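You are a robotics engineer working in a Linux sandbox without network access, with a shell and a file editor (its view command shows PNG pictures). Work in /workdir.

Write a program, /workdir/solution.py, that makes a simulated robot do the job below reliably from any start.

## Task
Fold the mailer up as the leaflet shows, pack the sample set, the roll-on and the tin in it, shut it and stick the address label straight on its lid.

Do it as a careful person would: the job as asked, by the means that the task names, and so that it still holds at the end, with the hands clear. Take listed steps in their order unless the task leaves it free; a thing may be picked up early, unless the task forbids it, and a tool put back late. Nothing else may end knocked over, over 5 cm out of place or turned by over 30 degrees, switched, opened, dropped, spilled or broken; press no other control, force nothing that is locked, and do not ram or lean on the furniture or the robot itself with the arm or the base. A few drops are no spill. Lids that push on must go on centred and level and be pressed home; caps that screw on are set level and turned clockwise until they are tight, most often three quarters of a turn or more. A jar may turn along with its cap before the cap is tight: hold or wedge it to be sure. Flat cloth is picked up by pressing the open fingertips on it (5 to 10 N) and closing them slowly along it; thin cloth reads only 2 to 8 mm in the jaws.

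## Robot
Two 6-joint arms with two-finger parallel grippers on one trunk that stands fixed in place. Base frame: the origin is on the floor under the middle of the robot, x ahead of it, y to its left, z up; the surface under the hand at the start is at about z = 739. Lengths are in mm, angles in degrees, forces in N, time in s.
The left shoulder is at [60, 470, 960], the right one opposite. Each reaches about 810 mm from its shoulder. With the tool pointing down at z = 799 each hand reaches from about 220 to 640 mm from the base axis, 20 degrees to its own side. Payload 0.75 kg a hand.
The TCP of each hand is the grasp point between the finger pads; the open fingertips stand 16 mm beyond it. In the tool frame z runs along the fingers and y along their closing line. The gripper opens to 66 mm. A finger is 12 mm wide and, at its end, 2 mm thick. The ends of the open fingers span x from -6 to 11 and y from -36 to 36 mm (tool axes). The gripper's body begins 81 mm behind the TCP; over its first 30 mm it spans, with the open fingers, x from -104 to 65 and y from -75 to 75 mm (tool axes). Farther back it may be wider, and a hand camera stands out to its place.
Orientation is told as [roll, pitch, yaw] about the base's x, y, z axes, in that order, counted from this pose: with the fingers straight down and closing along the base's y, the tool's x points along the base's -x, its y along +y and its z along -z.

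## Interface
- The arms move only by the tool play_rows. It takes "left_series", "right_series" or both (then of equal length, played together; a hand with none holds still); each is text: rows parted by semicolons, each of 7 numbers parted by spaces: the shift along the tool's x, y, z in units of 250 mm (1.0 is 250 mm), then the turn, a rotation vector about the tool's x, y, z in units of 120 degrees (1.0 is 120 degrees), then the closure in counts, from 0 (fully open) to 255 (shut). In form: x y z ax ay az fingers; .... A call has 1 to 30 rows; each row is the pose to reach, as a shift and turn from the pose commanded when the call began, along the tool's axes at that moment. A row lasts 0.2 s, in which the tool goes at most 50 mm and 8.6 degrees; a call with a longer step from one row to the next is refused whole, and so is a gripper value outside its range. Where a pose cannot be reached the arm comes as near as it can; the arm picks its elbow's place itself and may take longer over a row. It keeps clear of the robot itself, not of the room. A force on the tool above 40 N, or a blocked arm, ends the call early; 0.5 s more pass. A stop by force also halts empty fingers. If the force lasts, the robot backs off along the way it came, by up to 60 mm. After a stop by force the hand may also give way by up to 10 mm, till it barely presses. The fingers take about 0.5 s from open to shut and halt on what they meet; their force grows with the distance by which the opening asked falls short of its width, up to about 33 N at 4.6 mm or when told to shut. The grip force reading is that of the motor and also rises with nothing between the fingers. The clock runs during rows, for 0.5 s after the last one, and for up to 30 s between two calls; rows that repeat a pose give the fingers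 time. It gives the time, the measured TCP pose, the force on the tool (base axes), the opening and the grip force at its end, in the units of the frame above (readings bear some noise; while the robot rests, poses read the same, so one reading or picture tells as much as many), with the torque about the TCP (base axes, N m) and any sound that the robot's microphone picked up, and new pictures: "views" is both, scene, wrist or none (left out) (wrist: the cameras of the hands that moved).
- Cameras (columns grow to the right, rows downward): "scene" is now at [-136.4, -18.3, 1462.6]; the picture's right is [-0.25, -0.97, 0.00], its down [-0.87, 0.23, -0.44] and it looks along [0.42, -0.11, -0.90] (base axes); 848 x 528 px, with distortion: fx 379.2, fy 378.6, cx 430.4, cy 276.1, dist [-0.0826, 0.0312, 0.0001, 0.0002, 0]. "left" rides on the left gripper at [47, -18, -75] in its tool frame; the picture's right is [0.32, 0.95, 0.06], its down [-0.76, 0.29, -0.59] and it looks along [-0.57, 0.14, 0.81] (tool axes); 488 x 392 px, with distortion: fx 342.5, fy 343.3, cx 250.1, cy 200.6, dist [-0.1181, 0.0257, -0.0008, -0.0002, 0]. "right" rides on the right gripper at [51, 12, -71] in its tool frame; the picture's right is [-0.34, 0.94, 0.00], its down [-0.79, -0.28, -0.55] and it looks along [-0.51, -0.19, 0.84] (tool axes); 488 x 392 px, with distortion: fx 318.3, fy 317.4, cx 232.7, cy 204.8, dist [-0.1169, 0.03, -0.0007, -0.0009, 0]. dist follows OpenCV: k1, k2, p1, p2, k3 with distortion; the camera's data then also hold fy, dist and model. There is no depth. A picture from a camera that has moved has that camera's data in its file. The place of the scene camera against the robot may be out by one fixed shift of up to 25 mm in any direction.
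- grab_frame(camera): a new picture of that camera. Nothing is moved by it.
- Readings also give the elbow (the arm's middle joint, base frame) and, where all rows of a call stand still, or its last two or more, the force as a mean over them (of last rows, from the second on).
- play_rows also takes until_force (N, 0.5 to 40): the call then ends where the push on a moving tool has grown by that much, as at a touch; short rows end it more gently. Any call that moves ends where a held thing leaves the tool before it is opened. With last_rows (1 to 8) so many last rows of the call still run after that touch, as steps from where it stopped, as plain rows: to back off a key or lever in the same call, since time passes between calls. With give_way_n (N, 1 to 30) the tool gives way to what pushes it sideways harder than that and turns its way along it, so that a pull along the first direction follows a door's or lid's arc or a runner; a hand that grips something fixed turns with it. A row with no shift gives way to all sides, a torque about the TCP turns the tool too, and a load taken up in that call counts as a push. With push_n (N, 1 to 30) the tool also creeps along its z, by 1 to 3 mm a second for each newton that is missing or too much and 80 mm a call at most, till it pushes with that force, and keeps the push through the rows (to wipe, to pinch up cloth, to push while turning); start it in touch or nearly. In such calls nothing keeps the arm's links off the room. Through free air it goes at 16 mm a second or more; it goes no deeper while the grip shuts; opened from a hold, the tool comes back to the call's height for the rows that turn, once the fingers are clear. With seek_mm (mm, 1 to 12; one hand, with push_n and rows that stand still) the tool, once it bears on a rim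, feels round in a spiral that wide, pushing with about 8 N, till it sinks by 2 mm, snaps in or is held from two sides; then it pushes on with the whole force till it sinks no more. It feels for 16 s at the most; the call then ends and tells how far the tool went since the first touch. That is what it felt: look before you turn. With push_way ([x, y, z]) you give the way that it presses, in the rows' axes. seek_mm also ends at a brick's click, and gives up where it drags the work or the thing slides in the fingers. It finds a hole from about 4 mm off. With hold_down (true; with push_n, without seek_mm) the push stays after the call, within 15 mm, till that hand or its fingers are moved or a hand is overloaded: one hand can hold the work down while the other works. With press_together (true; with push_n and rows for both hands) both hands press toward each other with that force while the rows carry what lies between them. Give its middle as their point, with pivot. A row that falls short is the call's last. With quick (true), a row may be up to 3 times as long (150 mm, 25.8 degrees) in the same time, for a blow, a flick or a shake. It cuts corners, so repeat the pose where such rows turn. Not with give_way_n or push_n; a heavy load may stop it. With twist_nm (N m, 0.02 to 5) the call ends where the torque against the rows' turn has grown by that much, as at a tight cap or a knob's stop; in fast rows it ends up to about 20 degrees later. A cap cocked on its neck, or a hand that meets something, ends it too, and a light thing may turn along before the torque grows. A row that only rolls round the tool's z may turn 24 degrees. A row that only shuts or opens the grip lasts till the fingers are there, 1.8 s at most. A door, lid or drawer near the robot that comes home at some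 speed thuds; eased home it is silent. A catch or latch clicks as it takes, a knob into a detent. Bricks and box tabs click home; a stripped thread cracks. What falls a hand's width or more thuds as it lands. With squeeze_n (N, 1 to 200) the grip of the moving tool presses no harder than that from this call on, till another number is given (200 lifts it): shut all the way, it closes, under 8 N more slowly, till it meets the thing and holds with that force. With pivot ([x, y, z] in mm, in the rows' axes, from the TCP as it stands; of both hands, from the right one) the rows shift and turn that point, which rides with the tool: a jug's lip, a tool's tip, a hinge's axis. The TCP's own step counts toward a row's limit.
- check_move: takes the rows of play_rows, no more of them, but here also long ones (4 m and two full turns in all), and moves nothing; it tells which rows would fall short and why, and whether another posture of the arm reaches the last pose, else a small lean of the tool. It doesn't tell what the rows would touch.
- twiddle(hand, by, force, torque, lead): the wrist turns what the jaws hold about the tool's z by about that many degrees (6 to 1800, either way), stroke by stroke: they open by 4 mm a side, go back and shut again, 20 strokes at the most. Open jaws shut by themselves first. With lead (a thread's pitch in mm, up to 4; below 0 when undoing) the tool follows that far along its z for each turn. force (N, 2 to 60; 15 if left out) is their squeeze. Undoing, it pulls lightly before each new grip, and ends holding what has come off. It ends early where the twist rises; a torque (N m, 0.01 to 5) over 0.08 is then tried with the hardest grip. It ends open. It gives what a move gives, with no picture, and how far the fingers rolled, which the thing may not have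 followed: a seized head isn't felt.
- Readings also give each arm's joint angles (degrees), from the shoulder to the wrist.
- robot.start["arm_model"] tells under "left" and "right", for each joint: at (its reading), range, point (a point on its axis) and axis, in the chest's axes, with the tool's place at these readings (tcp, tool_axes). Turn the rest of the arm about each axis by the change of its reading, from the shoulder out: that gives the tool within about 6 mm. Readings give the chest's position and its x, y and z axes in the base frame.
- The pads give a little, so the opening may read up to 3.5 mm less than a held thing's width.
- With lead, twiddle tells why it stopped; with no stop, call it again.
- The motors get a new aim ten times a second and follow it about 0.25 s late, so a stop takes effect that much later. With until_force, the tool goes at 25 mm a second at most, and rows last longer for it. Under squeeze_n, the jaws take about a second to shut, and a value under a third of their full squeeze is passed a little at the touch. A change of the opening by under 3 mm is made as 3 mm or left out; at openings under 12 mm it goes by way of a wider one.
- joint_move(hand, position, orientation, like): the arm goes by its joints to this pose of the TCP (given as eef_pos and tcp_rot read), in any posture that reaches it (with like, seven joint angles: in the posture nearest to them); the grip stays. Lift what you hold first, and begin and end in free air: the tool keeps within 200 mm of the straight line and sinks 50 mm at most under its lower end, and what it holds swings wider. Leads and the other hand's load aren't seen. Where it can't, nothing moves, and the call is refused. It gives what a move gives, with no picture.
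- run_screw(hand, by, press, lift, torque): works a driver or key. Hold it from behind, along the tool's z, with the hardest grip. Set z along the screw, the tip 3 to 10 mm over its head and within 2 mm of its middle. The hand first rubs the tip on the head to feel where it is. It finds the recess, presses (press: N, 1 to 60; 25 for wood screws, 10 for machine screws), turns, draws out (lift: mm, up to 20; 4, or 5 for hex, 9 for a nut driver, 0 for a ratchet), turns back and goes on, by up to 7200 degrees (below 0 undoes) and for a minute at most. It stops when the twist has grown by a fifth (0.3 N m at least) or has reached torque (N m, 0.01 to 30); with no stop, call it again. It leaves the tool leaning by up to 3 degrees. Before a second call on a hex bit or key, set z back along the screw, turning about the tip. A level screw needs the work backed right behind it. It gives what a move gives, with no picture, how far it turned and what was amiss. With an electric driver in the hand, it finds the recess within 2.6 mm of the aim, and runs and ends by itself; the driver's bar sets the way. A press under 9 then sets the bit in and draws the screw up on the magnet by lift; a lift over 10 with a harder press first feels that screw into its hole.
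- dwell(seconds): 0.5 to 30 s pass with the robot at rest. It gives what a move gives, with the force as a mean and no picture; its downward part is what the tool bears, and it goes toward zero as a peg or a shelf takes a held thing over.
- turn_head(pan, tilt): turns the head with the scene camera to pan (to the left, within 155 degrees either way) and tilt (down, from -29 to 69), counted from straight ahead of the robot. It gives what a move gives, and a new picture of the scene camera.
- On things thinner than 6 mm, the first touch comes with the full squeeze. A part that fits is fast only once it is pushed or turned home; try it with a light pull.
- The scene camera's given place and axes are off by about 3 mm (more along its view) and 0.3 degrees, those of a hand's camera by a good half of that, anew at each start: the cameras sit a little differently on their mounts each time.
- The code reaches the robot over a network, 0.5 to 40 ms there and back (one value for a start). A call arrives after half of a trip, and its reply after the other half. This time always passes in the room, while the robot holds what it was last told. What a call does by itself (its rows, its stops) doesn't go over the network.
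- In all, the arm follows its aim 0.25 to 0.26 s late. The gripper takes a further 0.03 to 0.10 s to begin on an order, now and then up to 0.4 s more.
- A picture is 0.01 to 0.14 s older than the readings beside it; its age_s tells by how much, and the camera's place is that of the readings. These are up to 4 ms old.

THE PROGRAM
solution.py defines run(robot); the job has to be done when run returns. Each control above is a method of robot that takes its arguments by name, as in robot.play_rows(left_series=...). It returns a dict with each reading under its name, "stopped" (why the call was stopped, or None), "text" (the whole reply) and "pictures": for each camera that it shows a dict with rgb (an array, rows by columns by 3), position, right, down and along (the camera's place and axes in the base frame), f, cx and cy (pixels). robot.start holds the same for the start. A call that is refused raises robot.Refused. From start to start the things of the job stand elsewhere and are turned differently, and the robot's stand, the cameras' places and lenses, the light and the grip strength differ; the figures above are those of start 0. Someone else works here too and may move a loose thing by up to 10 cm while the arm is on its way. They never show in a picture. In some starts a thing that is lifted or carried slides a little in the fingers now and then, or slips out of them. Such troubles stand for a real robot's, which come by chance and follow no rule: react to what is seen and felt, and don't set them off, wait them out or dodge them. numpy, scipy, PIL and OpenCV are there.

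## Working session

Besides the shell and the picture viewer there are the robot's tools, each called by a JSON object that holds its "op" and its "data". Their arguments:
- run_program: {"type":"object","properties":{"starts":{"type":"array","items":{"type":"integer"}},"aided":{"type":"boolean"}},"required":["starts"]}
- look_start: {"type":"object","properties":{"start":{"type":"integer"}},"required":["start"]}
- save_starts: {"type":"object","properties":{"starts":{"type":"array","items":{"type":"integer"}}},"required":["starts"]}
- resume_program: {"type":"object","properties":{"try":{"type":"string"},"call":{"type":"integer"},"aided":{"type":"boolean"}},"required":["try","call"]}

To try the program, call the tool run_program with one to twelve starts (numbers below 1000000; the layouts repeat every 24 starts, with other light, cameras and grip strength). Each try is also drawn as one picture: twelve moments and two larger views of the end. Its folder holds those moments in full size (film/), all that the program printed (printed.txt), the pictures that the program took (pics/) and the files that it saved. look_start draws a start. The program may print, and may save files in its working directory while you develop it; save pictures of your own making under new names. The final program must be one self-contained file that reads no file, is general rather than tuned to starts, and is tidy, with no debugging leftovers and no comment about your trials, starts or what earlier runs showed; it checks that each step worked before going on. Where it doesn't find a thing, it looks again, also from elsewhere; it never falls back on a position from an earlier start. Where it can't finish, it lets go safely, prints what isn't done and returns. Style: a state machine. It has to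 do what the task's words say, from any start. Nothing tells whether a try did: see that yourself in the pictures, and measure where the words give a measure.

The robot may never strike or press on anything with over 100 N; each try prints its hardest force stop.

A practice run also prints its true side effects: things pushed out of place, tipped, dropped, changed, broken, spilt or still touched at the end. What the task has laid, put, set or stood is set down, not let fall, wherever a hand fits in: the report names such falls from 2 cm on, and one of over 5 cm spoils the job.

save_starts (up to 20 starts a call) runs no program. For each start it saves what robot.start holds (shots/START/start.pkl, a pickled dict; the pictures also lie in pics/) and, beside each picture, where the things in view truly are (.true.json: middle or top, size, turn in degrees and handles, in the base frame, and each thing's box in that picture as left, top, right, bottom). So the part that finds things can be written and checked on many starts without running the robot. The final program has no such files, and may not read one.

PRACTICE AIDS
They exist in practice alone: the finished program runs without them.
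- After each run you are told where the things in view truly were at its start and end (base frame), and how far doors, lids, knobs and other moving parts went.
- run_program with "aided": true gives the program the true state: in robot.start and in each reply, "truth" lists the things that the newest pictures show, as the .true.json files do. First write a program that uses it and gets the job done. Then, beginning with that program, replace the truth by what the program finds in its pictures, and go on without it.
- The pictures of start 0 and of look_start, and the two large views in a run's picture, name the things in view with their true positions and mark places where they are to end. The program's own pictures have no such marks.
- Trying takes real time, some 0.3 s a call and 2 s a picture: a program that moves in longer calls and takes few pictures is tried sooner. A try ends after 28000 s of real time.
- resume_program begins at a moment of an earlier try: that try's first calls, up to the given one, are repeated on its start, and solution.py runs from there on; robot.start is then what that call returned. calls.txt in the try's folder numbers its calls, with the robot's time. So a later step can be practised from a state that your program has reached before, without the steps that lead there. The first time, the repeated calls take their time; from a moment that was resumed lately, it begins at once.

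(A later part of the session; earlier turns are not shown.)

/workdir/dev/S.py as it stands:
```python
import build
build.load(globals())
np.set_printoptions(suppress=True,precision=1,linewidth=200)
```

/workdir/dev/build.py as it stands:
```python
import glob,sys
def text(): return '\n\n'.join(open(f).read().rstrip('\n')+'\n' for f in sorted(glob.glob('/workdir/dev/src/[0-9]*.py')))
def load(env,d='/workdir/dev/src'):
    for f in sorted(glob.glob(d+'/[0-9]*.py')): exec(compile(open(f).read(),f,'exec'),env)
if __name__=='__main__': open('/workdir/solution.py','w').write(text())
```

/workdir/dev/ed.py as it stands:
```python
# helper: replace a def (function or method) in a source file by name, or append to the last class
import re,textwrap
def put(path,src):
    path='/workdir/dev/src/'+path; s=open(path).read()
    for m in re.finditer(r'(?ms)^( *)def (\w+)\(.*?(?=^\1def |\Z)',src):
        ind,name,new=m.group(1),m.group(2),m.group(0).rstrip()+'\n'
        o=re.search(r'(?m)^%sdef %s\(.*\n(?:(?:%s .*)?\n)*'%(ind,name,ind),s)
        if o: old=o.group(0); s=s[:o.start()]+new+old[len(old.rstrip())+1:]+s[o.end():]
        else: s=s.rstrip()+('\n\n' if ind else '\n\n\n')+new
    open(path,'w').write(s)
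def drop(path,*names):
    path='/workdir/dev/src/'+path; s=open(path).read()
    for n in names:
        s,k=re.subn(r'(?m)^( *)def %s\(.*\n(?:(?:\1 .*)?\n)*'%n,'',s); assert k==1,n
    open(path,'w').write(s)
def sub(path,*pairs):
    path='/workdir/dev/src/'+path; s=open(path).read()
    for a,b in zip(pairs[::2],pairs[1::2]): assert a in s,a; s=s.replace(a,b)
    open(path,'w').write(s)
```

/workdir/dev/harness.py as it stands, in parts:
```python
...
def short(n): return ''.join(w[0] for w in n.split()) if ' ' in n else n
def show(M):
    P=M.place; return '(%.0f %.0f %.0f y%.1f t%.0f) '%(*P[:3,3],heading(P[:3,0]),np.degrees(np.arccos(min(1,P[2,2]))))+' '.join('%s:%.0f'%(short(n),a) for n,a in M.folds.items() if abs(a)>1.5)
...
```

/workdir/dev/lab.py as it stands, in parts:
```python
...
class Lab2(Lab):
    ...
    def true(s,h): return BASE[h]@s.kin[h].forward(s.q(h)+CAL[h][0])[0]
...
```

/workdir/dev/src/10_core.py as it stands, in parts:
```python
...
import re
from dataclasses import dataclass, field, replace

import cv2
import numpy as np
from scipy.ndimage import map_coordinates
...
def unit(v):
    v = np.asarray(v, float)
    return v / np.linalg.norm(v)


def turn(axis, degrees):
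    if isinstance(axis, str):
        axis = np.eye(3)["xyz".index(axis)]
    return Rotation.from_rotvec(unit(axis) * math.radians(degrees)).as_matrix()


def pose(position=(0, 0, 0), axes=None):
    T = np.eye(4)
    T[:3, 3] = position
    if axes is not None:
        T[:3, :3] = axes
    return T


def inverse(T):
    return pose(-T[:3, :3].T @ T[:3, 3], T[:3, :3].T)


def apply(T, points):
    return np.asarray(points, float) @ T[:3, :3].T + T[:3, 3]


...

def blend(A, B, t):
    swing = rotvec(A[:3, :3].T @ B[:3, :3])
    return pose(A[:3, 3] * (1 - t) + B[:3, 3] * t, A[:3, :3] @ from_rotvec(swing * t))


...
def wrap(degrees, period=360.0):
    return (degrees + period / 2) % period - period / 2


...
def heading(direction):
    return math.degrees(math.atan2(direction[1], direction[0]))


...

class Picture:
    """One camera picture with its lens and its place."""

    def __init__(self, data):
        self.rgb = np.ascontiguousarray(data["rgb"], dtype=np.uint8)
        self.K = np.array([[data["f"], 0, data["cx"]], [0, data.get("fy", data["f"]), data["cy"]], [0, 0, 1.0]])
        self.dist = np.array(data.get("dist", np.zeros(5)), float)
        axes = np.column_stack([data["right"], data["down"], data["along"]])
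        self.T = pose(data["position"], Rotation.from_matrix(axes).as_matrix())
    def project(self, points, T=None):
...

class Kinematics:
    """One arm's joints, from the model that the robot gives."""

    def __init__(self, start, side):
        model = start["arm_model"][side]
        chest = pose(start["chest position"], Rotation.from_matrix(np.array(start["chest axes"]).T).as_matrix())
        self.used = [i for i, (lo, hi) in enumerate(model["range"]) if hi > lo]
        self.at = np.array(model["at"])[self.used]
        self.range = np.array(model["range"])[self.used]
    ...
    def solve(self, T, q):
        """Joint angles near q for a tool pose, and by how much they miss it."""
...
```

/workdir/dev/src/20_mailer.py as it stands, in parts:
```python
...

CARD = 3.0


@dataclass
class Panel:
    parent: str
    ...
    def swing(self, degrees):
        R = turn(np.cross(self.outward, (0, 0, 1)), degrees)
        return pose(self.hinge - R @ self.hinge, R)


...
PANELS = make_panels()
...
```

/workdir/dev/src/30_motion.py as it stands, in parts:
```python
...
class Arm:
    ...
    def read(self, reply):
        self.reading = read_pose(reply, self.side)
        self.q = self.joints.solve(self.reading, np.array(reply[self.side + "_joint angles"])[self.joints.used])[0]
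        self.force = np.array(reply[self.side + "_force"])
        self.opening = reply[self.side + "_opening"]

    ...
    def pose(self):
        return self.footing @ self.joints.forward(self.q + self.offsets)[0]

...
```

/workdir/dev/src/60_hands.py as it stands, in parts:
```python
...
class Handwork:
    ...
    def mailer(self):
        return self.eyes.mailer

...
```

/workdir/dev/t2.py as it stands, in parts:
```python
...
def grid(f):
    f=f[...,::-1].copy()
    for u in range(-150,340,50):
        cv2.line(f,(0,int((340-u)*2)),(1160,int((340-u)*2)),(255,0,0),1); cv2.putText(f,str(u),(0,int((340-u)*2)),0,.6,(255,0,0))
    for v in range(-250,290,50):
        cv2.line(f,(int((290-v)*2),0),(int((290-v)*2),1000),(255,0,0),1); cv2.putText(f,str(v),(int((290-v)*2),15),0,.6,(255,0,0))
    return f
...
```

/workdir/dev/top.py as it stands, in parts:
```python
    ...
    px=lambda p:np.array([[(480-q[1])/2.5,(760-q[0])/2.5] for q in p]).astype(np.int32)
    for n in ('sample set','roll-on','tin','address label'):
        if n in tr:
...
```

View /workdir/pics/m.png

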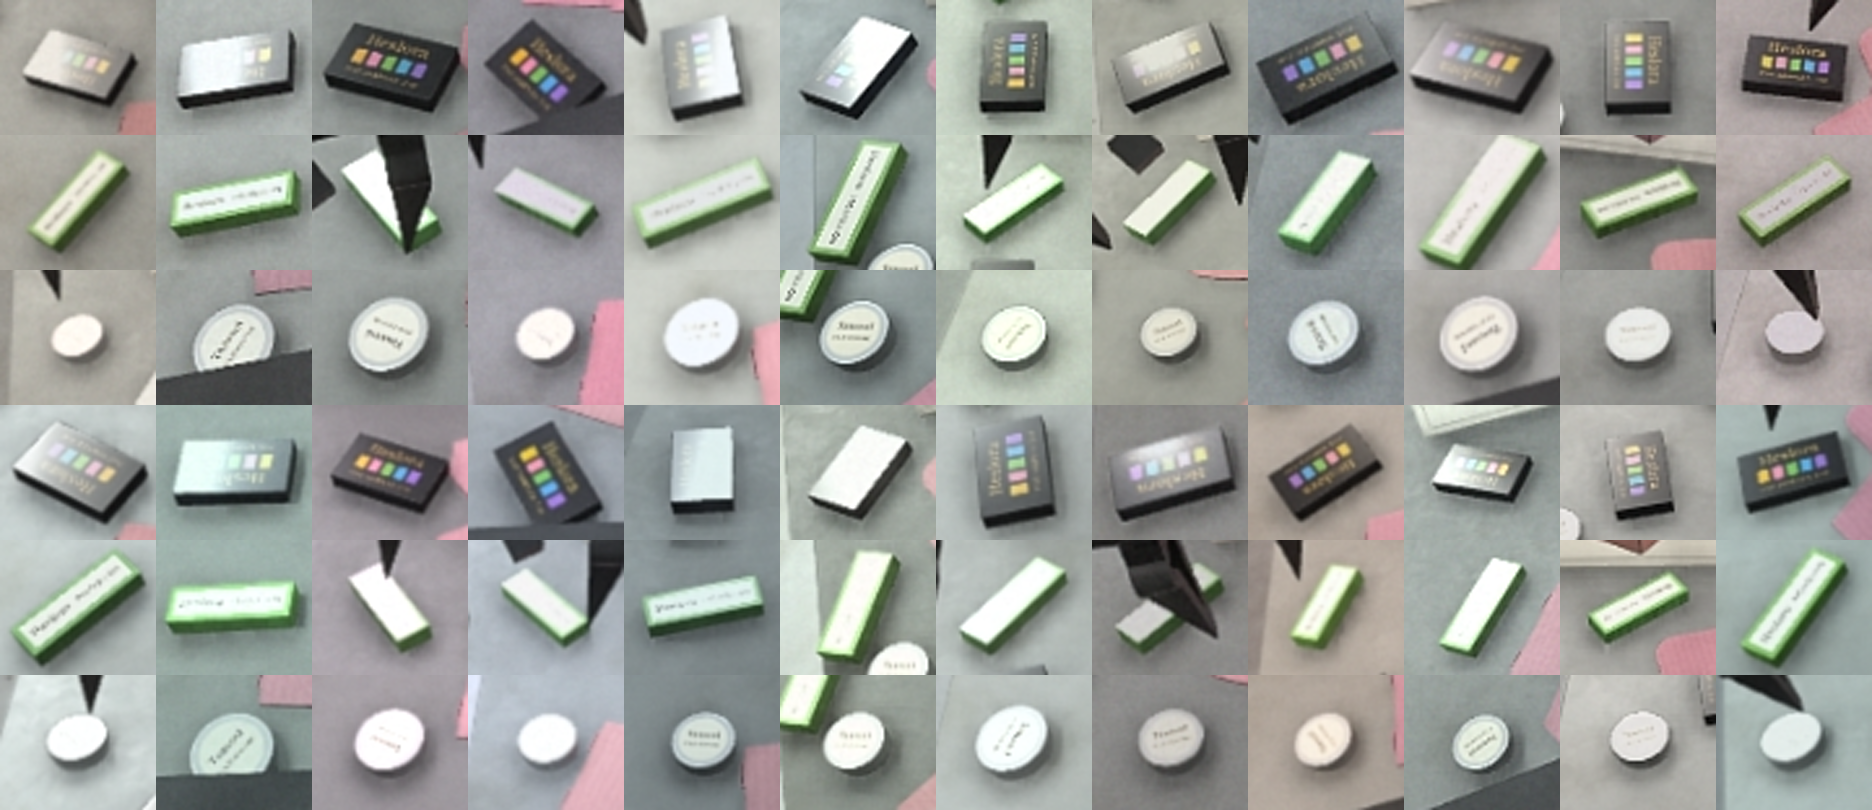

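```bash
cd /workdir/dev; cat > t9.py <<'E'
from S import *
import pickle,json
for k in list(range(12))+list(range(24,36)):
    st=pickle.load(open(f'/workdir/shots/{k}/start.pkl','rb')); tr={t['name']:t for t in json.load(open(f'/workdir/shots/{k}/pics/000_scene.true.json'))['things']}
    o='%2d '%k
    for cam in ('scene','left','right'):
        P=Picture(st['pictures'][cam]); a=cv2.GaussianBlur(P.rgb.astype(np.float32),(0,0),1)+8; c=np.log(a[...,0]/a[...,1]); n=np.median(c[abs(c)<.18]); L=a.mean(2)-8
        if cam=='scene':
            P.T[:3,3]+=(7,-8,-14); m=tr['mailer']; B=pose(m['centre'],turn('z',m['yaw']+90))
            at=lambda im,p:np.median(map_coordinates(im,P.project(p).T[::-1],order=1))
            card=apply(B,[(u,v,0) for u in range(0,120,10) for v in range(-90,90,10)]); tab=apply(B,[(u,v,0) for u in range(70,130,10) for v in (-170,170)]); deck=[(x,y,833) for x in range(100,170,10) for y in range(-200,200,20)]
            o+='f%.0f n%.2f card %.2f L%.0f tab %.2f L%.0f deck %.0f'%(P.K[0,0],n,at(c,card)-n,at(L,card),at(c,tab)-n,at(L,tab),at(L,deck))
        else:
            m=(c-n>.15)&(L>60); o+=' | n%.2f card %.2f L%.0f med %.0f fing %.0f/%.0f'%(n,np.median(c[m])-n,np.median(L[m]),np.median(L),np.percentile(L,10),np.percentile(L,20))
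    print(o)
E
python3 t9.py 2>/dev/null
```

```text
 0 f379 n0.02 card 0.25 L186 tab -0.01 L153 deck 72 | n-0.05 card 0.27 L129 med 132 fing 28/39 | n0.04 card 0.25 L156 med 138 fing 30/46
 1 f463 n-0.03 card 0.24 L171 tab -0.00 L176 deck 69 | n-0.05 card 0.27 L148 med 138 fing 25/36 | n0.08 card 0.23 L189 med 181 fing 35/52
 2 f504 n-0.03 card 0.31 L160 tab -0.00 L149 deck 59 | n0.05 card 0.30 L147 med 139 fing 25/35 | n-0.01 card 0.30 L171 med 146 fing 31/41
 3 f387 n0.01 card 0.36 L187 tab -0.00 L156 deck 69 | n-0.03 card 0.32 L170 med 159 fing 27/38 | n0.02 card 0.35 L188 med 148 fing 29/39
 4 f492 n-0.01 card 0.30 L199 tab -0.00 L201 deck 76 | n-0.01 card 0.32 L188 med 175 fing 35/45 | n-0.06 card 0.33 L210 med 191 fing 40/54
 5 f433 n-0.05 card 0.32 L188 tab 0.01 L157 deck 66 | n-0.04 card 0.34 L149 med 146 fing 27/40 | n-0.07 card 0.24 L171 med 147 fing 24/32
 6 f435 n-0.04 card 0.23 L198 tab -0.01 L179 deck 70 | n-0.06 card 0.27 L137 med 137 fing 27/35 | n-0.04 card 0.21 L190 med 153 fing 32/40
 7 f392 n-0.00 card 0.26 L167 tab 0.02 L157 deck 67 | n-0.04 card 0.23 L133 med 130 fing 26/34 | n-0.03 card 0.21 L161 med 145 fing 31/41
 8 f470 n-0.04 card 0.31 L176 tab -0.00 L148 deck 65 | n-0.03 card 0.30 L180 med 145 fing 32/40 | n-0.01 card 0.26 L156 med 119 fing 24/31
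 9 f524 n0.02 card 0.26 L198 tab -0.01 L163 deck 66 | n0.01 card 0.30 L179 med 157 fing 31/47 | n-0.04 card 0.27 L185 med 155 fing 25/37
10 f444 n0.00 card 0.29 L178 tab -0.01 L145 deck 66 | n0.02 card 0.29 L156 med 123 fing 24/33 | n0.02 card 0.34 L177 med 121 fing 33/42
11 f424 n0.06 card 0.27 L164 tab 0.00 L168 deck 65 | n-0.03 card 0.27 L160 med 150 fing 33/42 | n0.02 card 0.25 L162 med 152 fing 32/43
24 f484 n-0.03 card 0.27 L191 tab -0.01 L186 deck 69 | n-0.04 card 0.28 L149 med 148 fing 28/37 | n-0.01 card 0.27 L172 med 158 fing 32/45
25 f494 n-0.10 card 0.27 L183 tab -0.00 L160 deck 75 | n-0.01 card 0.26 L152 med 131 fing 28/39 | n-0.06 card 0.27 L177 med 160 fing 36/68
26 f446 n0.04 card 0.27 L206 tab 0.00 L170 deck 67 | n0.06 card 0.24 L166 med 134 fing 24/34 | n-0.03 card 0.23 L175 med 125 fing 28/40
27 f402 n-0.04 card 0.27 L186 tab -0.00 L183 deck 79 | n0.02 card 0.25 L175 med 168 fing 34/45 | n-0.03 card 0.23 L155 med 138 fing 28/39
28 f452 n-0.07 card 0.26 L179 tab -0.00 L144 deck 63 | n0.02 card 0.31 L135 med 110 fing 23/33 | n0.01 card 0.28 L165 med 123 fing 24/33
29 f382 n-0.04 card 0.24 L181 tab -0.00 L151 deck 78 | n-0.02 card 0.28 L149 med 143 fing 27/36 | n0.03 card 0.23 L167 med 128 fing 30/36
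30 f468 n-0.03 card 0.29 L187 tab -0.01 L160 deck 70 | n-0.05 card 0.30 L131 med 142 fing 27/36 | n0.04 card 0.32 L183 med 163 fing 35/44
31 f474 n0.01 card 0.30 L159 tab -0.00 L134 deck 65 | n0.03 card 0.27 L185 med 149 fing 36/46 | n0.08 card 0.26 L172 med 141 fing 34/44
32 f365 n0.07 card 0.25 L177 tab -0.00 L173 deck 72 | n0.04 card 0.25 L135 med 123 fing 23/38 | n0.03 card 0.23 L159 med 142 fing 27/38
33 f352 n-0.05 card 0.24 L168 tab 0.02 L152 deck 72 | n0.01 card 0.28 L148 med 137 fing 21/29 | n0.01 card 0.26 L156 med 132 fing 28/38
34 f384 n0.01 card 0.30 L198 tab -0.00 L184 deck 69 | n-0.07 card 0.33 L168 med 143 fing 31/44 | n-0.03 card 0.29 L188 med 143 fing 33/44
35 f421 n-0.07 card 0.32 L157 tab -0.01 L164 deck 60 | n-0.05 card 0.32 L154 med 146 fing 36/61 | n-0.03 card 0.29 L162 med 153 fing 28/38
```

```bash
cd /workdir/dev; python3 - <<'E'
from ed import *
put('10_core.py','''
def turn(axis, degrees):
    if isinstance(axis, str):
        axis = np.eye(3)["xyz".index(axis)]
    return cv2.Rodrigues(unit(axis) * math.radians(degrees))[0]

def from_rotvec(v):
    return cv2.Rodrigues(np.radians(v))[0]
''')
sub('10_core.py','''def blend(A, B, t):''','''def nudged(T, change):
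    return T @ pose(change[:3], from_rotvec(change[3:6]))


def spot(x, y, yaw=0.0):
    """A place on the table."""
    return pose((x, y, 0), turn("z", yaw))


def blend(A, B, t):''')
s=open('src/10_core.py').read(); i=s.index('class Picture'); j=s.index('class Kinematics')
open('src/10_core.py','w').write(s[:i]+s[j:])
E
cat > src/15_pictures.py <<'E'
# ---------------------------------------------------------------- pictures

class Picture:
    """One camera picture with its lens, its place and the maps in which edges are looked for."""

    def __init__(self, data):
        self.K = np.array([[data["f"], 0, data["cx"]], [0, data.get("fy", data["f"]), data["cy"]], [0, 0, 1.0]])
        self.dist = np.array(data.get("dist", np.zeros(5)), float)
        axes = np.column_stack([data["right"], data["down"], data["along"]])
        self.T = pose(data["position"], Rotation.from_matrix(axes).as_matrix())
        red, green, blue = cv2.split(cv2.GaussianBlur(np.float32(data["rgb"]), (0, 0), 0.7) + 8)
        cast = np.log(red / green)
        red = red / np.exp(np.median(cast[np.abs(cast) < 0.18]))
        level = cv2.GaussianBlur((red + green + blue) / 3, (0, 0), 3)
        self.light = (red + green + blue) / 3
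        self.level = level + 10
        self.pink = red - green
        self.card = (self.pink > 0.13 * self.light) & (self.pink > 9)
        self.dark = cv2.morphologyEx(np.uint8((self.light < 98) & ~self.card), cv2.MORPH_OPEN, np.ones((4, 4)))
        self.blocked = cv2.dilate(self.dark, np.ones((5, 5)))

    @property
    def eye(self):
        return self.T[:3, 3]

    def project(self, points):
        p = apply(inverse(self.T), points)
        z = np.maximum(p[..., 2], 1.0)
        x, y = p[..., 0] / z, p[..., 1] / z
        k1, k2, p1, p2, _ = self.dist
        r2 = np.minimum(x * x + y * y, 3.0)
        g = 1 + k1 * r2 + k2 * r2 * r2
        xd = x * g + 2 * p1 * x * y + p2 * (r2 + 2 * x * x)
        yd = y * g + p1 * (r2 + 2 * y * y) + 2 * p2 * x * y
        return np.stack([self.K[0, 0] * xd + self.K[0, 2], self.K[1, 1] * yd + self.K[1, 2]], -1)

    def holds(self, px, margin=1):
        h, w = self.light.shape
        return (px[..., 0] >= margin) & (px[..., 0] <= w - 1 - margin) & (px[..., 1] >= margin) & (px[..., 1] <= h - 1 - margin)

    def at(self, layer, px):
        return map_coordinates(layer, [px[..., 1], px[..., 0]], np.float32, order=1, mode="nearest")

    def response(self, cue, px, outward):
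        """How well the picture shows an edge of this kind at these pixels; a clear one gives 1 or more."""
        def step(layer, width=1.0):
            return self.at(layer, px - width * outward) - self.at(layer, px + width * outward)

        def groove(layer, width):
            return np.minimum(self.at(layer, px - width * outward), self.at(layer, px + width * outward)) - self.at(layer, px)

        measures = {
            Cue.CARD: lambda: step(self.pink) / 0.10,
            Cue.CUT: lambda: groove(self.pink, 2.5) / 0.06,
            Cue.SHADE: lambda: np.abs(step(self.light)) / 0.14,
            Cue.CREASE: lambda: groove(self.light, 2.5) / 0.04,
            Cue.GREEN: lambda: -step(self.pink) / 0.10,
            Cue.BRIGHT: lambda: step(self.light) / 0.14,
        }
        return measures[cue]() / self.at(self.level, px) * self.holds(px, 3)


class Cue(IntEnum):
    """How an edge shows: card against the room, cut card against card, a change of shade, a groove, a coloured rim."""

    HIDDEN, CARD, CUT, SHADE, CREASE, GREEN, BRIGHT = range(7)


class Sighting:
    """The points of a shape's edges that one picture should show."""

    def __init__(self, shape, picture):
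        self.picture = picture
        points, along, outward = shape.edges()
        offsets, cues = shape.seen_in(picture)
        px = picture.project(points + offsets)
        self.shown = (cues != Cue.HIDDEN) & picture.holds(px, 3)
        self.offsets, self.cues, self.px = offsets[self.shown], cues[self.shown], px[self.shown]
        points = (points + offsets)[self.shown]
        normals = (picture.project(points + along[self.shown]) - self.px)[:, ::-1] * (1, -1)
        sense = np.sum((picture.project(points + outward[self.shown]) - self.px) * normals, 1, keepdims=True)
        self.normals = np.where(sense < 0, -normals, normals) / (np.linalg.norm(normals, axis=1, keepdims=True) + 1e-9)

    def search(self, reach):
        """How far across each edge (pixels) the picture shows it, and how clearly."""
        shifts = np.arange(-reach, reach + 0.1, 0.25)
        responses = np.zeros((len(self.px), len(shifts)))
        for cue in set(self.cues):
            these = self.cues == cue
            normals = self.normals[these, None]
            responses[these] = self.picture.response(cue, self.px[these, None] + normals * shifts[:, None], normals)
        best = responses.argmax(1)
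        return shifts[best], np.clip(responses.max(1), 0, 1) * np.where((best == 0) | (best == len(shifts) - 1), 0.3, 1)

    def shifts(self, shape):
        """How far across each edge (pixels) a changed shape has it."""
        return np.sum((self.picture.project(shape.edges()[0][self.shown] + self.offsets) - self.px) * self.normals, 1)


@dataclass
class Fit:
    shape: object
    values: np.ndarray
    information: np.ndarray
    support: float


def fit_edges(build, spread, pictures, reaches=(6, 4, 3, 2, 2)):
    """Finds the values, each about 0 within its spread, for which the shape that they build matches the pictures."""
    spread = np.asarray(spread, float)
    values = np.zeros(len(spread))
    for reach in reaches:
        sightings = [Sighting(build(values), picture) for picture in pictures]
        found, clear = np.hstack([sighting.search(reach) for sighting in sightings])
        varied = [build(values + 0.1 * step) for step in np.eye(len(spread))]
        slopes = np.column_stack([np.concatenate([sighting.shifts(shape) for sighting in sightings]) / 0.1 for shape in varied])
        change = np.zeros(len(spread))
        for _ in range(6):
            weights = 0.5 * clear ** 2 / (1 + ((found - slopes @ change) / (reach / 4)) ** 2)
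            information = slopes.T @ (slopes * weights[:, None])
            change = np.linalg.solve(information + np.diag(spread ** -2), slopes.T @ (weights * found) - values / spread ** 2)
        values = values + change
    return Fit(build(values), values, information, float(np.sum(clear * (np.abs(found - slopes @ change) < 1.2)) / (len(found) + 1)))


def agreement(shape, pictures):
    """Grows with each point of the shape's edges that the pictures show, and falls with each that they do not."""
    return sum(np.sum(Sighting(shape, picture).search(1.25)[1] - 0.4) for picture in pictures)
E
python3 - <<'E'
from ed import *
sub('10_core.py','from dataclasses import dataclass, field, replace\n','from dataclasses import dataclass, field, replace\nfrom enum import IntEnum\nfrom functools import cached_property\n')
s=open('src/20_mailer.py').read(); i=s.index('@dataclass\nclass Mailer')
s=s[:i]+'''def outline_marks(outline, spacing):
    """Points along a counter-clockwise outline, with the directions along it and out of it."""
    marks = []
    for a, b in zip(outline, np.roll(outline, -1, 0)):
        count = max(1, round(np.linalg.norm(b - a) / spacing))
        x, y = unit(b - a)
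        marks += [((*(a + (b - a) * (i + 0.5) / count), 0), (x, y, 0), (y, -x, 0)) for i in range(count)]
    return np.array(marks).transpose(1, 0, 2)


def make_marks():
    """The marks on all panels' edges: where they are, whose they are, and which crease (if any) they lie on."""
    marks, owners, creases = [], [], []
    for i, (name, panel) in enumerate(PANELS.items()):
        own = outline_marks(panel.outline, 6)
        own = own[:, (own[0, :, 0] > -129) | (np.abs(own[0, :, 1]) > THUMB_NOTCH)]
        own[0, :, 2] = CARD / 2
        crease = np.full(own.shape[1], -1)
        for k, (other, joined) in enumerate(PANELS.items()):
            if joined.parent and name in (other, joined.parent):
                crease[np.abs((own[0] - joined.hinge) @ joined.outward) < 0.1] = k
        marks.append(own)
        owners.append(np.full(len(crease), i))
        creases.append(crease)
    return np.concatenate(marks, 1), np.concatenate(owners), np.concatenate(creases)


MARKS, MARK_OWNERS, MARK_CREASES = make_marks()


@dataclass
class Mailer:
    """Where the mailer lies and how far each of its creases is folded."""

    place: np.ndarray
    folds: dict = field(default_factory=lambda: dict.fromkeys(PANELS, 0.0))

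    def folded(self, changes):
        return Mailer(self.place, {**self.folds, **changes})

    def moved(self, place):
        return Mailer(place, self.folds)

    def frame(self, name):
        """Takes points of the flat blank to where this panel now has them."""
        panel = PANELS[name]
        return self.frame(panel.parent) @ panel.swing(self.folds[name]) if panel.parent else self.place

    @cached_property
    def frames(self):
        return np.array([self.frame(name) for name in PANELS])

    def edges(self):
        frames = self.frames[MARK_OWNERS]
        points, along, outward = np.einsum("nij,knj->kni", frames[:, :3, :3], MARKS)
        return points + frames[:, :3, 3], along, outward

    def corners(self):
        return [apply(frame, np.insert(panel.outline, 2, CARD / 2, 1)) for frame, panel in zip(self.frames, PANELS.values())]

    def first_hit(self, eye, points):
        """How far beyond each point (mm) the sight line through it first meets card."""
        nearest = np.full(len(points), np.inf)
        for frame, panel in zip(self.frames, PANELS.values()):
            start, rays = apply(inverse(frame), eye), (points - eye) @ frame[:3, :3]
            share = (CARD / 2 - start[2]) / np.where(rays[:, 2] == 0, 1e-9, rays[:, 2])
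            normals = (np.roll(panel.outline, -1, 0) - panel.outline)[:, ::-1] * (1, -1)
            inside = np.all((start + share[:, None] * rays)[:, :2] @ normals.T <= np.sum(panel.outline * normals, 1), 1)
            nearest = np.where(inside & (share > 0), np.minimum(nearest, share), nearest)
        return (nearest - 1) * np.linalg.norm(points - eye, axis=1)

    def seen_in(self, picture):
        """For each mark, the offset to the face of the card that is seen, and how its edge shows."""
        points, along, outward = self.edges()
        normals = self.frames[MARK_OWNERS, :3, 2]
        sight = picture.eye - points
        pixel = np.linalg.norm(sight, axis=1) / picture.K[0, 0]
        across = np.cross(sight, along)
        across *= (np.sign(np.sum(across * outward, 1)) / np.linalg.norm(across, axis=1))[:, None]
        cut, facing = MARK_CREASES < 0, np.sum(sight * outward, 1) > 0.4 * np.linalg.norm(sight, axis=1)
        flat = np.array(list(self.folds.values()))[MARK_CREASES] < 25
        cues = np.where(cut, np.where(facing, Cue.CUT, Cue.SHADE), np.where(flat, Cue.CREASE, Cue.SHADE))
        cues[np.isinf(self.first_hit(picture.eye, points + across * (2 + 1.5 * pixel[:, None])))] = Cue.CARD
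        cues[self.first_hit(picture.eye, points - 1.5 * outward) < -4] = Cue.HIDDEN
        cues[picture.at(picture.blocked, picture.project(points)) > 0.5] = Cue.HIDDEN
        face = np.sign(np.sum(normals * np.where((~cut & (cues == Cue.CARD))[:, None], across, sight), 1))
        return normals * (CARD / 2 * face * (cues != Cue.CUT))[:, None], cues
'''
s=s.replace('CARD = 3.0\n','CARD = 3.0\nTHUMB_NOTCH = 13.0\n')
open('src/20_mailer.py','w').write(s)
E
cat > viz.py <<'E'
from S import *
import pickle,json,glob
COL={1:(0,255,0),2:(0,255,255),3:(255,128,0),4:(255,0,255),5:(0,0,255),6:(0,0,255)}
def pic(d):
    P=Picture(d); P.rgb=np.array(d['rgb']); return P
def draw(P,shapes,box=None,sc=3,txt=''):
    if box is None: box=(0,0,*P.rgb.shape[1::-1])
    x0,y0,x1,y1=box; im=cv2.resize(np.pad(P.rgb,((200,200),(200,200),(0,0)))[y0+200:y1+200,x0+200:x1+200,::-1],None,fx=sc,fy=sc,interpolation=cv2.INTER_CUBIC)
    for s in shapes:
        g=Sighting(s,P)
        for p,c in zip(g.px,g.cues): cv2.circle(im,tuple((((p-(x0,y0)+.5)*sc-.5)*8).round().astype(int).tolist()),8,COL[c],-1,cv2.LINE_AA,3)
    cv2.putText(im,txt,(3,14),0,.5,(0,255,255)); return im
def around(P,pt,w,h):
    c=P.project(np.array(pt,float)).round().astype(int); return (c[0]-w//2,c[1]-h//2,c[0]+w//2,c[1]+h//2)
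def sheet(ims,cols):
    h,w=np.max([i.shape[:2] for i in ims],0); ims=[np.pad(i,((0,h-i.shape[0]),(0,w-i.shape[1]),(0,0))) for i in ims]
    while len(ims)%cols: ims.append(ims[0]*0)
    cv2.imwrite('/workdir/pics/m.png',np.vstack([np.hstack(ims[i:i+cols]) for i in range(0,len(ims),cols)]))
def true_mailer(truth,tz):
    m=truth['mailer']; return Mailer(spot(*m['centre'][:2],m['yaw']+90)).folded({n[7:]:t['now'] for n,t in truth.items() if 'now' in t and n[7:] in PANELS})
def kload(run,n,cam='scene'):
    d=pickle.load(open(glob.glob('/workdir/runs/%03d_*/k_%03d_%s.pkl'%(run,n,cam))[0],'rb')); return pic(d['pic']),d
def shot(k):
    st=pickle.load(open(f'/workdir/shots/{k}/start.pkl','rb')); tr={t['name']:t for t in json.load(open(f'/workdir/shots/{k}/pics/000_scene.true.json'))['things']}
    return st,tr,tr['mailer']['centre'][2]-1.5
SHOTS=list(range(12))+list(range(24,36))
E
cat > t10.py <<'E'
from viz import *
from harness import show,short
import time
P,d=kload(19,10); P.T=pose((7,-8,-14-739.3))@P.T; M=true_mailer(d['truth'],739.3); C=P.T.copy()
f=fit_edges(lambda x:M.moved(C@inverse(nudged(C,x))@M.place),[20,20,20,.3,.3,.3],[P]); print(f.values,f.support); CAM=nudged(C,f.values)
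ims=[]
for run,n in ((20,53),(33,131),(35,158),(37,212),(38,238),(46,305),(47,338),(47,366)):
    P,d=kload(run,n); P.T=CAM; M=true_mailer(d['truth'],739.3); names=list(PANELS)[1:]; t=time.time()
    f=fit_edges(lambda x:Mailer(M.place@spot(*x[:3]),M.folds).folded({k:M.folds[k]+v for k,v in zip(names,x[3:])}),[8,8,4]+[6]*len(names),[P])
    print(run,n,'%.2f %.1fs'%(f.support,time.time()-t),f.values[:3],' '.join('%s%.0f%+.0f'%(short(k),M.folds[k],v) for k,v in zip(names,f.values[3:]) if abs(v)>2.5))
    ims.append(draw(P,[M],around(P,apply(M.place,(30,0,60)),160,130),3,'%d/%d'%(run,n)))
sheet(ims,4)
E
python3 t10.py
```

```text
[-0.7 -0.5 -3.5 -0.1 -0.1 -0.2] 0.7247248651489379
20 53 0.71 0.2s [ 1.1  0.3 -0.3] bw29-3 lbe30-3
33 131 0.74 0.2s [0.2 0.5 0.2] llw0+4
35 158 0.64 0.2s [0.3 0.5 0.4] tf-0+3
37 212 0.77 0.2s [2.7 2.1 1. ] bw90-3 lfe-21+3 lbe8+6 rwt80-3 riw100-3
38 238 0.64 0.2s [ 2.7 -0.7 -0.4] bw89-3 lid-0+3 low0+3 lwt8-3 liw14-3 rwt76+4 riw104+4
46 305 0.81 0.2s [ 0.   0.2 -0.1] 
47 338 0.74 0.2s [1.5 0.5 0. ] tf77+3 lbe90+3 llw84+3 rwt80+5 riw100+5 rbe90+3
47 366 0.85 0.2s [1.9 0.2 0.1] fw89-3
```

View /workdir/pics/m.png

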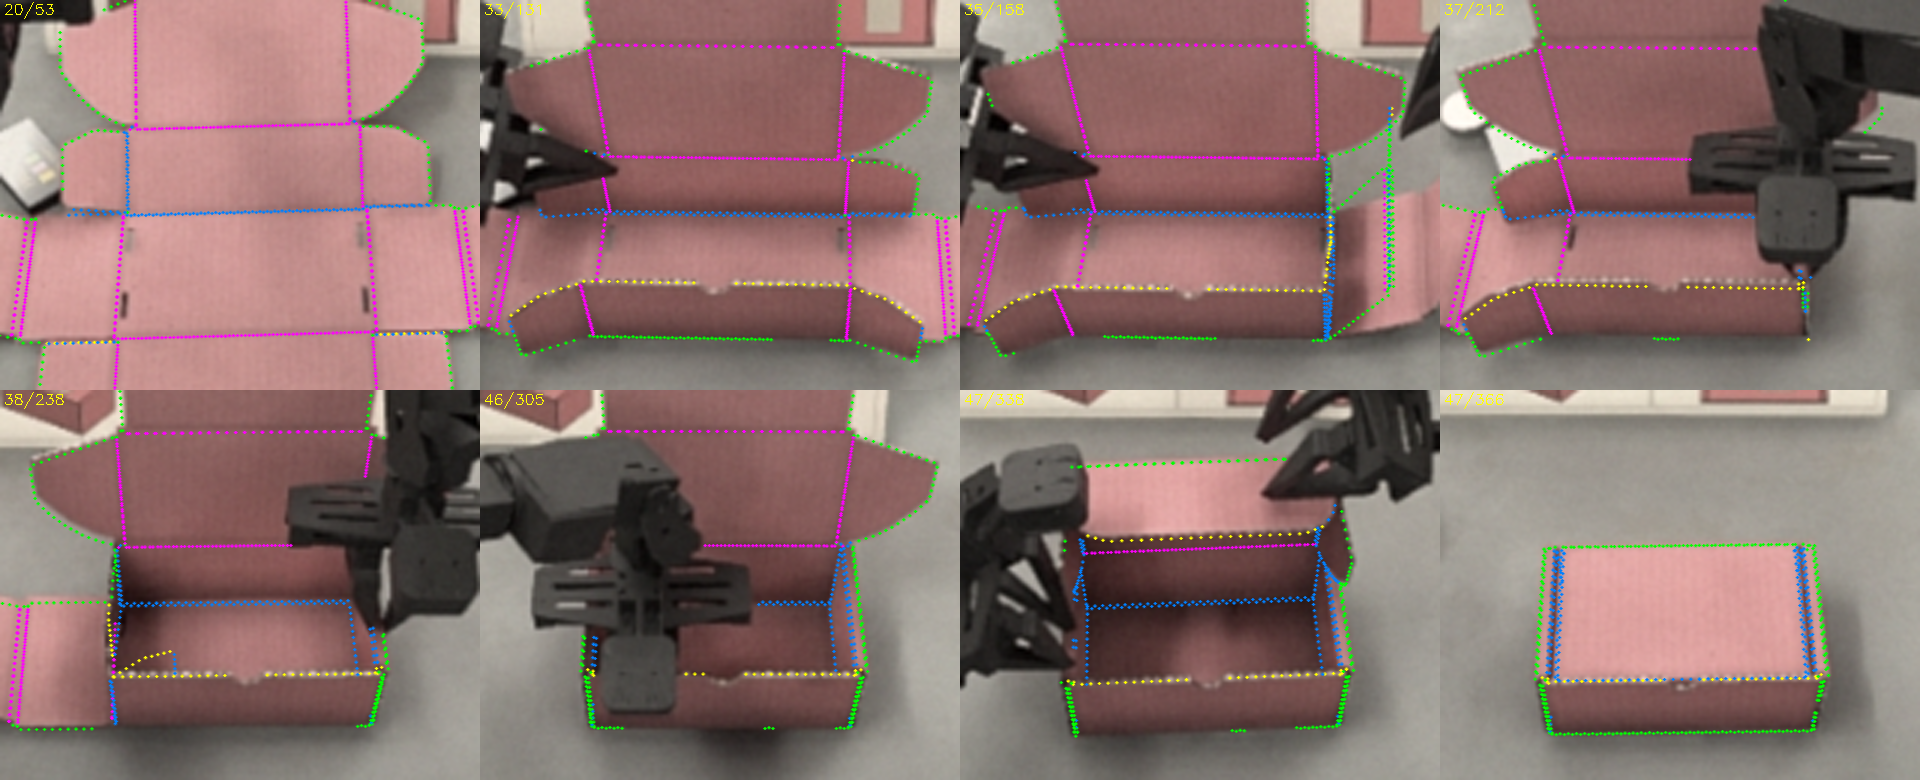

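```bash
cd /workdir/dev; python3 - <<'E'
from ed import *
sub('15_pictures.py','(self.light < 98) & ~self.card), cv2.MORPH_OPEN, np.ones((4, 4)))','dim), cv2.MORPH_OPEN, np.ones((4, 4)))',
'        self.dark =','        dim = (self.light < 0.52 * np.percentile(self.light, 80)) & ~self.card\n        self.dark =',
'            Cue.BRIGHT: lambda: step(self.light) / 0.14,\n','            Cue.BRIGHT: lambda: step(self.light) / 0.14,\n            Cue.DARK: lambda: -step(self.light) / 0.30,\n',
'GREEN, BRIGHT = range(7)','GREEN, BRIGHT, DARK = range(8)')
E
sed -i 's/6:(0,0,255)}/6:(0,0,255),7:(0,255,255)}/' viz.py
cat > src/40_finding.py <<'E'
# ---------------------------------------------------------------- finding things in pictures

class Grid:
    """Points over a part of the table. Rows follow x and columns y."""

    def __init__(self, low, high, step):
        self.low, self.step = vec(*low), step
        self.xy = np.stack(np.meshgrid(*(np.arange(a, b, step) for a, b in zip(low, high)), indexing="ij"), -1)

    def points(self, z=0.0):
        return np.insert(self.xy.astype(float), 2, z, -1)

    def cover(self, polygons):
        mask = np.zeros(self.xy.shape[:2], np.uint8)
        for corners in polygons:
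            cells = ((np.asarray(corners)[:, :2] - self.low) / self.step)[:, ::-1]
            cv2.fillConvexPoly(mask, cv2.convexHull(np.clip(cells, -9999, 9999).round().astype(np.int32)), 1)
        return mask


def rectangle(length, width):
    return np.array([(1, 1), (-1, 1), (-1, -1), (1, -1)]) * (length / 2, width / 2)


@dataclass
class Solid:
    """A flat-topped thing: a box, a round tin, or the label on its feeder."""

    size: np.ndarray
    height: float
    rim: Cue
    foot: Cue = None
    round: bool = False
    place: np.ndarray = field(default_factory=lambda: np.eye(4))

    @property
    def outline(self):
        if self.round:
            return self.size[0] / 2 * np.array([(cos(angle), sin(angle)) for angle in range(0, 360, 10)])
        return rectangle(*self.size)

    def corners(self, z=0.0):
        return apply(self.place, np.insert(self.outline, 2, z, 1))

    def edges(self):
        first = self.corners(self.height)
        second = np.roll(first, -1, 0)
        count = 36 // len(first)
        points = np.concatenate([first + (second - first) * (i + 1) / (count + 1) for i in range(count)])
        along = np.tile((second - first) / np.linalg.norm(second - first, axis=1, keepdims=True), (count, 1))
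        return points, along, np.cross(along, (0, 0, 1))

    def seen_in(self, picture):
        points, _, outward = self.edges()
        low = (np.sum((picture.eye - points) * outward, 1) > 0) & (self.foot is not None)
        offsets = np.outer(low, (0, 0, -self.height))
        return offsets, np.where(low, self.foot or self.rim, self.rim)

    def varied(self, change):
        return replace(self, place=self.place @ spot(*change[:3]), size=self.size + change[3:5], height=self.height + change[5])


GOODS = {
    "sample set": Solid(vec(85, 52), 16, Cue.SHADE, Cue.DARK),
    "roll-on": Solid(vec(91, 30), 16, Cue.GREEN, Cue.GREEN),
    "tin": Solid(vec(49, 49), 16, Cue.BRIGHT, round=True),
}
LABEL = Solid(vec(80, 56), 75.5, Cue.BRIGHT)


def solid_candidates(solid, picture, grid, allowed, count=4):
    """The places on the grid at which the picture shows most of the solid's outline."""
    toward_eye = picture.eye[:2] - grid.xy
    levels = [(grid.points(z), cue) for z, cue in ((solid.height, solid.rim), (0, solid.foot)) if cue]
    levels = [(picture.project(points), [picture.project(points + step) for step in grid.step * np.eye(3)[:2]], cue) for points, cue in levels]
    margin = math.ceil(np.linalg.norm(solid.size) / 2 / grid.step)
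    shown = []
    for angle in range(0, 360, 15):
        responses = [picture.response(cue, px, (by_x - px) * cos(angle) + (by_y - px) * sin(angle)) for px, (by_x, by_y), cue in levels]
        response = np.where(toward_eye @ (cos(angle), sin(angle)) > 0, responses[-1], responses[0])
        shown.append(np.pad(np.clip(response, -0.5, 1), margin))
    rows, columns = allowed.shape
    yaws = [0] if solid.round else range(-90, 90, 5)
    scores = np.zeros((len(yaws), rows, columns), np.float32)
    for score, yaw in zip(scores, yaws):
        points, _, outward = replace(solid, place=spot(0, 0, yaw)).edges()
        for (i, j), direction in zip((points[:, :2] / grid.step).round().astype(int) + margin, outward):
            score += shown[round(heading(direction) / 15) % len(shown)][i:i + rows, j:j + columns]
    best, candidates = scores.max(0) * allowed, []
    for _ in range(count):
        cell = np.unravel_index(best.argmax(), best.shape)
        candidates.append(replace(solid, place=spot(*grid.xy[cell], yaws[scores[(slice(None), *cell)].argmax()])))
        best[np.linalg.norm(grid.xy - grid.xy[cell], axis=-1) < 15] = 0
    return candidates


def fit_solid(solid, picture):
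    """Fits a solid to the picture. Its support also tells how plain the surface is on which it is seen."""
    pixel = np.linalg.norm(solid.place[:3, 3] - picture.eye) / picture.K[0, 0]
    reaches = [max(2, round(millimetres / pixel)) for millimetres in (5, 4, 2.5, 2)]
    fit = fit_edges(solid.varied, [5, 5, 5, *(0.03 * solid.size), 0.5], [picture], reaches)
    points, _, outward = fit.shape.edges()
    around = picture.project(points + fit.shape.seen_in(picture)[0] + outward * (4 + 2 * pixel))
    return replace(fit, support=fit.support * (1 - 0.5 * np.mean(picture.at(picture.busy, around))))


def match_outline(mailer, picture, yaws, reach):
    """Shifts and turns the mailer over the table till it best covers the card in the picture."""
    span, step = 440, 4
    middle = apply(mailer.place, (110, 0, 0))[:2]
    points = Grid(middle - span - reach, middle + span + reach - 1, step).points()
    px = picture.project(points)
    near = (picture.eye[2] / np.linalg.norm(points - picture.eye, axis=-1)) ** 2 * ((points - picture.eye) @ picture.T[:3, 2] > 20)
    votes = np.float32((2 * picture.at(picture.card, px) - 1) * (1 - picture.at(picture.dark, px)) * picture.holds(px) * near)
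    matches = []
    for yaw in yaws:
        turned = mailer.moved(mailer.place @ spot(0, 0, yaw))
        shadows = [picture.eye + (corners - picture.eye) * picture.eye[2] / np.maximum(picture.eye[2] - corners[:, 2:], 1)
                   for corners in turned.corners()]
        cover = np.float32(Grid(middle - span, middle + span - 1, step).cover(shadows))
        _, score, _, cell = cv2.minMaxLoc(cv2.matchTemplate(votes, cover, cv2.TM_CCORR))
        matches.append((score, turned.moved(spot(*(vec(*cell)[::-1] * step - reach)) @ turned.place)))
    return max(matches, key=lambda match: match[0])[1]
E
python3 - <<'E'
from ed import *
sub('15_pictures.py','        self.blocked =','''        spread = cv2.morphologyEx(cv2.merge([red, green, blue]), cv2.MORPH_GRADIENT, np.ones((3, 3))).max(2)
        self.busy = spread > 0.14 * self.level
        self.blocked =''')
E
cat > t11.py <<'E'
from viz import *
import time
ims=[]
for k in SHOTS:
    st,tr,tz=shot(k); P=pic(st['pictures']['scene']); G=P.T.copy(); P.T=pose((0,0,-739))@G; t=time.time()
    M=match_outline(Mailer(spot(320,0)),P,range(-60,61,4),320); C=P.T.copy()
    f=fit_edges(lambda x:M.moved(C@inverse(nudged(C,x))@M.place@spot(0,0,x[6])),[20,20,20,.25,.25,.25,4],[P],(8,6,4,3,2,2))
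    B=M.place@spot(0,0,f.values[6]); TM=true_mailer(tr,tz); dyaw=heading(B[:3,0])-heading(TM.place[:3,0])
    P.T=pose(TM.place[:3,3]-B[:3,3])@nudged(C,f.values)
    o='%2d %.2f %s %.1f'%(k,f.support,P.T[:3,3]+(0,0,tz)-G[:3,3],dyaw)
    for n,s in {**GOODS,'address label':LABEL}.items():
        g=Grid((190,-300),(640,420),2.5) if n in GOODS else Grid((250,-650),(700,-150),2.5)
        F=sorted([fit_solid(c,P) for c in solid_candidates(s,P,g,1-g.cover(TM.corners()))],key=lambda f:-f.support); S_=F[0].shape
        other=[f.support for f in F if np.linalg.norm(f.shape.place[:2,3]-S_.place[:2,3])>5]+[0]
        e=S_.place[:2,3]-tr[n]['centre'][:2]; ey=0 if s.round else wrap(heading(S_.place[:3,0])-tr[n]['yaw']-(90 if n not in GOODS else 0),180)
        o+=' | %.2f/%.2f %3.0f %3.0f %2.0f %2.0f'%(F[0].support,other[0],*e,ey,S_.size[0]-max(tr[n]['size']))
    print(o,'%.0fs'%(time.time()-t))
E
python3 t11.py
```

```text
 0 0.67 [  3.4  -7.3 -12.6] -0.1 | 0.82/0.49   2  -1  1 -1 | 0.52/0.48   4   1 -3  3 | 0.86/0.34   0  -2  0  0 | 0.89/0.59  -2   0 -1  2 1s
 1 0.76 [  4.   -4.4 -10.6] -0.5 | 0.82/0.49   3  -2  0 -1 | 0.76/0.50   5   1 -2  2 | 0.67/0.31   3   1  0 -2 | 0.86/0.52  -2  -1 -1  1 1s
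 2 0.77 [  9.8   4.2 -14.2] 0.3 | 0.87/0.60  -1   1  0 -1 | 0.49/0.47 -145 -99 54 -1 | 0.88/0.38  -2  -1  0 -1 | 0.88/0.51   1   1  0  1 1s
 3 0.72 [ -1.4 -10.9  -3.7] 0.2 | 0.76/0.53   0  -0  1 -1 | 0.49/0.44 -123 -63 34 -2 | 0.90/0.27   0  -0  0  0 | 0.89/0.43  -1   1 -1  2 1s
 4 0.71 [10.1 -6.6 -8.9] -0.3 | 0.48/0.39   1  -8 -2 -1 | 0.57/0.46   0   1 -1  1 | 0.87/0.32  -1  -1  0  1 | 0.92/0.51   1  -1 -0  1 1s
 5 0.79 [-10.6   2.   -6.5] -0.2 | 0.85/0.40  -0  -0 -1 -1 | 0.63/0.47   1   1 -1 -4 | 0.80/0.38   0   1  0  0 | 0.91/0.50  -1   0 -0  1 1s
 6 0.77 [-10.1  -0.5  -5.1] -0.3 | 0.85/0.48   1  -1 -1 -1 | 0.49/0.46 -322 -65 -56 -2 | 0.85/0.31   1  -1  0 -0 | 0.87/0.54  -2   0 -0  1 1s
 7 0.77 [  5.2   9.2 -15.1] -0.4 | 0.71/0.54   0   0  2  1 | 0.49/0.37 -300 -96 -12  4 | 0.80/0.31  -0  -1  0  1 | 0.89/0.52  -0  -1 -1  1 1s
 8 0.70 [ -3.1   5.  -10.1] -0.2 | 0.77/0.54  -1  -0  1 -1 | 0.56/0.42   3   1  0  3 | 0.90/0.34  -1  -0  0  0 | 0.87/0.53   1   0 -0  1 2s
 9 0.79 [  6.6   0.7 -15.5] -0.4 | 0.77/0.39   3  -2 -0 -1 | 0.46/0.44 -129 -33 90 -6 | 0.90/0.37   1  -0  0  1 | 0.86/0.51  -3  -1 -0  2 2s
10 0.70 [-7.4 -1.8 -5.8] 0.0 | 0.80/0.52  -0  -2  1 -1 | 0.59/0.49   1   1  0 -4 | 0.87/0.36  -2  -1  0 -2 | 0.88/0.57  -2  -0 -1  2 1s
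11 0.73 [-2.4  3.2 -7.7] -0.0 | 0.91/0.59   2  -1  1 -1 | 0.54/0.47   4  -1  0 -0 | 0.77/0.39   2  -1  0 -0 | 0.77/0.47  -2  -2 -1  1 1s
24 0.76 [-8.1 -5.3 -8.7] 0.1 | 0.76/0.51   1  -0  1 -1 | 0.63/0.48   3   0 -2  1 | 0.78/0.37   0  -2  0  0 | 0.91/0.52  -1  -0  0  2 1s
25 0.74 [ 1.6 -5.  -4.2] -0.1 | 0.76/0.44   2  -1  1  0 | 0.80/0.46   3   2 -1  2 | 0.65/0.40   2  -0  0 -2 | 0.92/0.50  -1  -0 -1  1 1s
26 0.70 [-8.8 -4.2 -8.2] -0.2 | 0.88/0.27   1  -1  1 -1 | 0.47/0.45 -144 -99 53 -1 | 0.92/0.34   0  -1  0 -0 | 0.83/0.54  -2  -1  0  2 1s
27 0.73 [  2.6 -10.3  -8.4] 0.5 | 0.75/0.42  -1  -0  1 -1 | 0.48/0.43 -125 -61 34 -2 | 0.87/0.34  -1   0  0  0 | 0.85/0.54   1   1 -1  2 1s
28 0.71 [ -7.6  -0.7 -12.3] -0.6 | 0.72/0.64   0  -3 -2 -1 | 0.57/0.46   1  -0  2  0 | 0.84/0.41  -0  -2  0  1 | 0.91/0.55  -1  -1 -1  1 1s
29 0.76 [ 2.8  6.3 -8.1] -0.1 | 0.86/0.42  -1  -0  0 -0 | 0.49/0.48 -28 -504 -33 -5 | 0.85/0.30  -0   1  0  1 | 0.91/0.54  -1   0 -1  2 1s
30 0.76 [  3.7 -10.1  -6.3] 0.1 | 0.71/0.42  -1  -0 -1 -1 | 0.46/0.45 -324 -65 -54 -2 | 0.86/0.30  -3  -1  0 -1 | 0.84/0.52   0   1  0  1 1s
31 0.70 [-2.4 -3.4 -7.9] -0.4 | 0.64/0.40   1  -5 -2  0 | 0.46/0.34 -301 -96 -12  4 | 0.83/0.35  -1  -0  0  1 | 0.90/0.48  -0  -1 -1  1 1s
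32 0.63 [ 2.6  4.8 -8.4] -0.3 | 0.90/0.64   1  -0  1  0 | 0.72/0.48   3   1 -0  2 | 0.87/0.33   0  -0  0  1 | 0.82/0.61  -0  -0 -0  1 1s
33 0.80 [  5.8  12.6 -11.1] -0.1 | 0.81/0.46  -0   0  1 -1 | 0.50/0.49 -10 -120 -82 -6 | 0.90/0.47  -0   0  0  1 | 0.77/0.48   1   1 -1  1 1s
34 0.71 [ 5.9 -7.4 -7.7] 0.2 | 0.70/0.55   1   0 -2 -1 | 0.56/0.49   3  -0  0 -4 | 0.82/0.32  -2  -0  0 -2 | 0.81/0.52  -0   1  0  1 1s
35 0.78 [-5.   5.3 -5.6] 0.5 | 0.85/0.54  -1   1  1 -1 | 0.74/0.46   2   2  1  0 | 0.73/0.37  -2   2  0 -0 | 0.57/0.41   1   0 -3  1 2s
```

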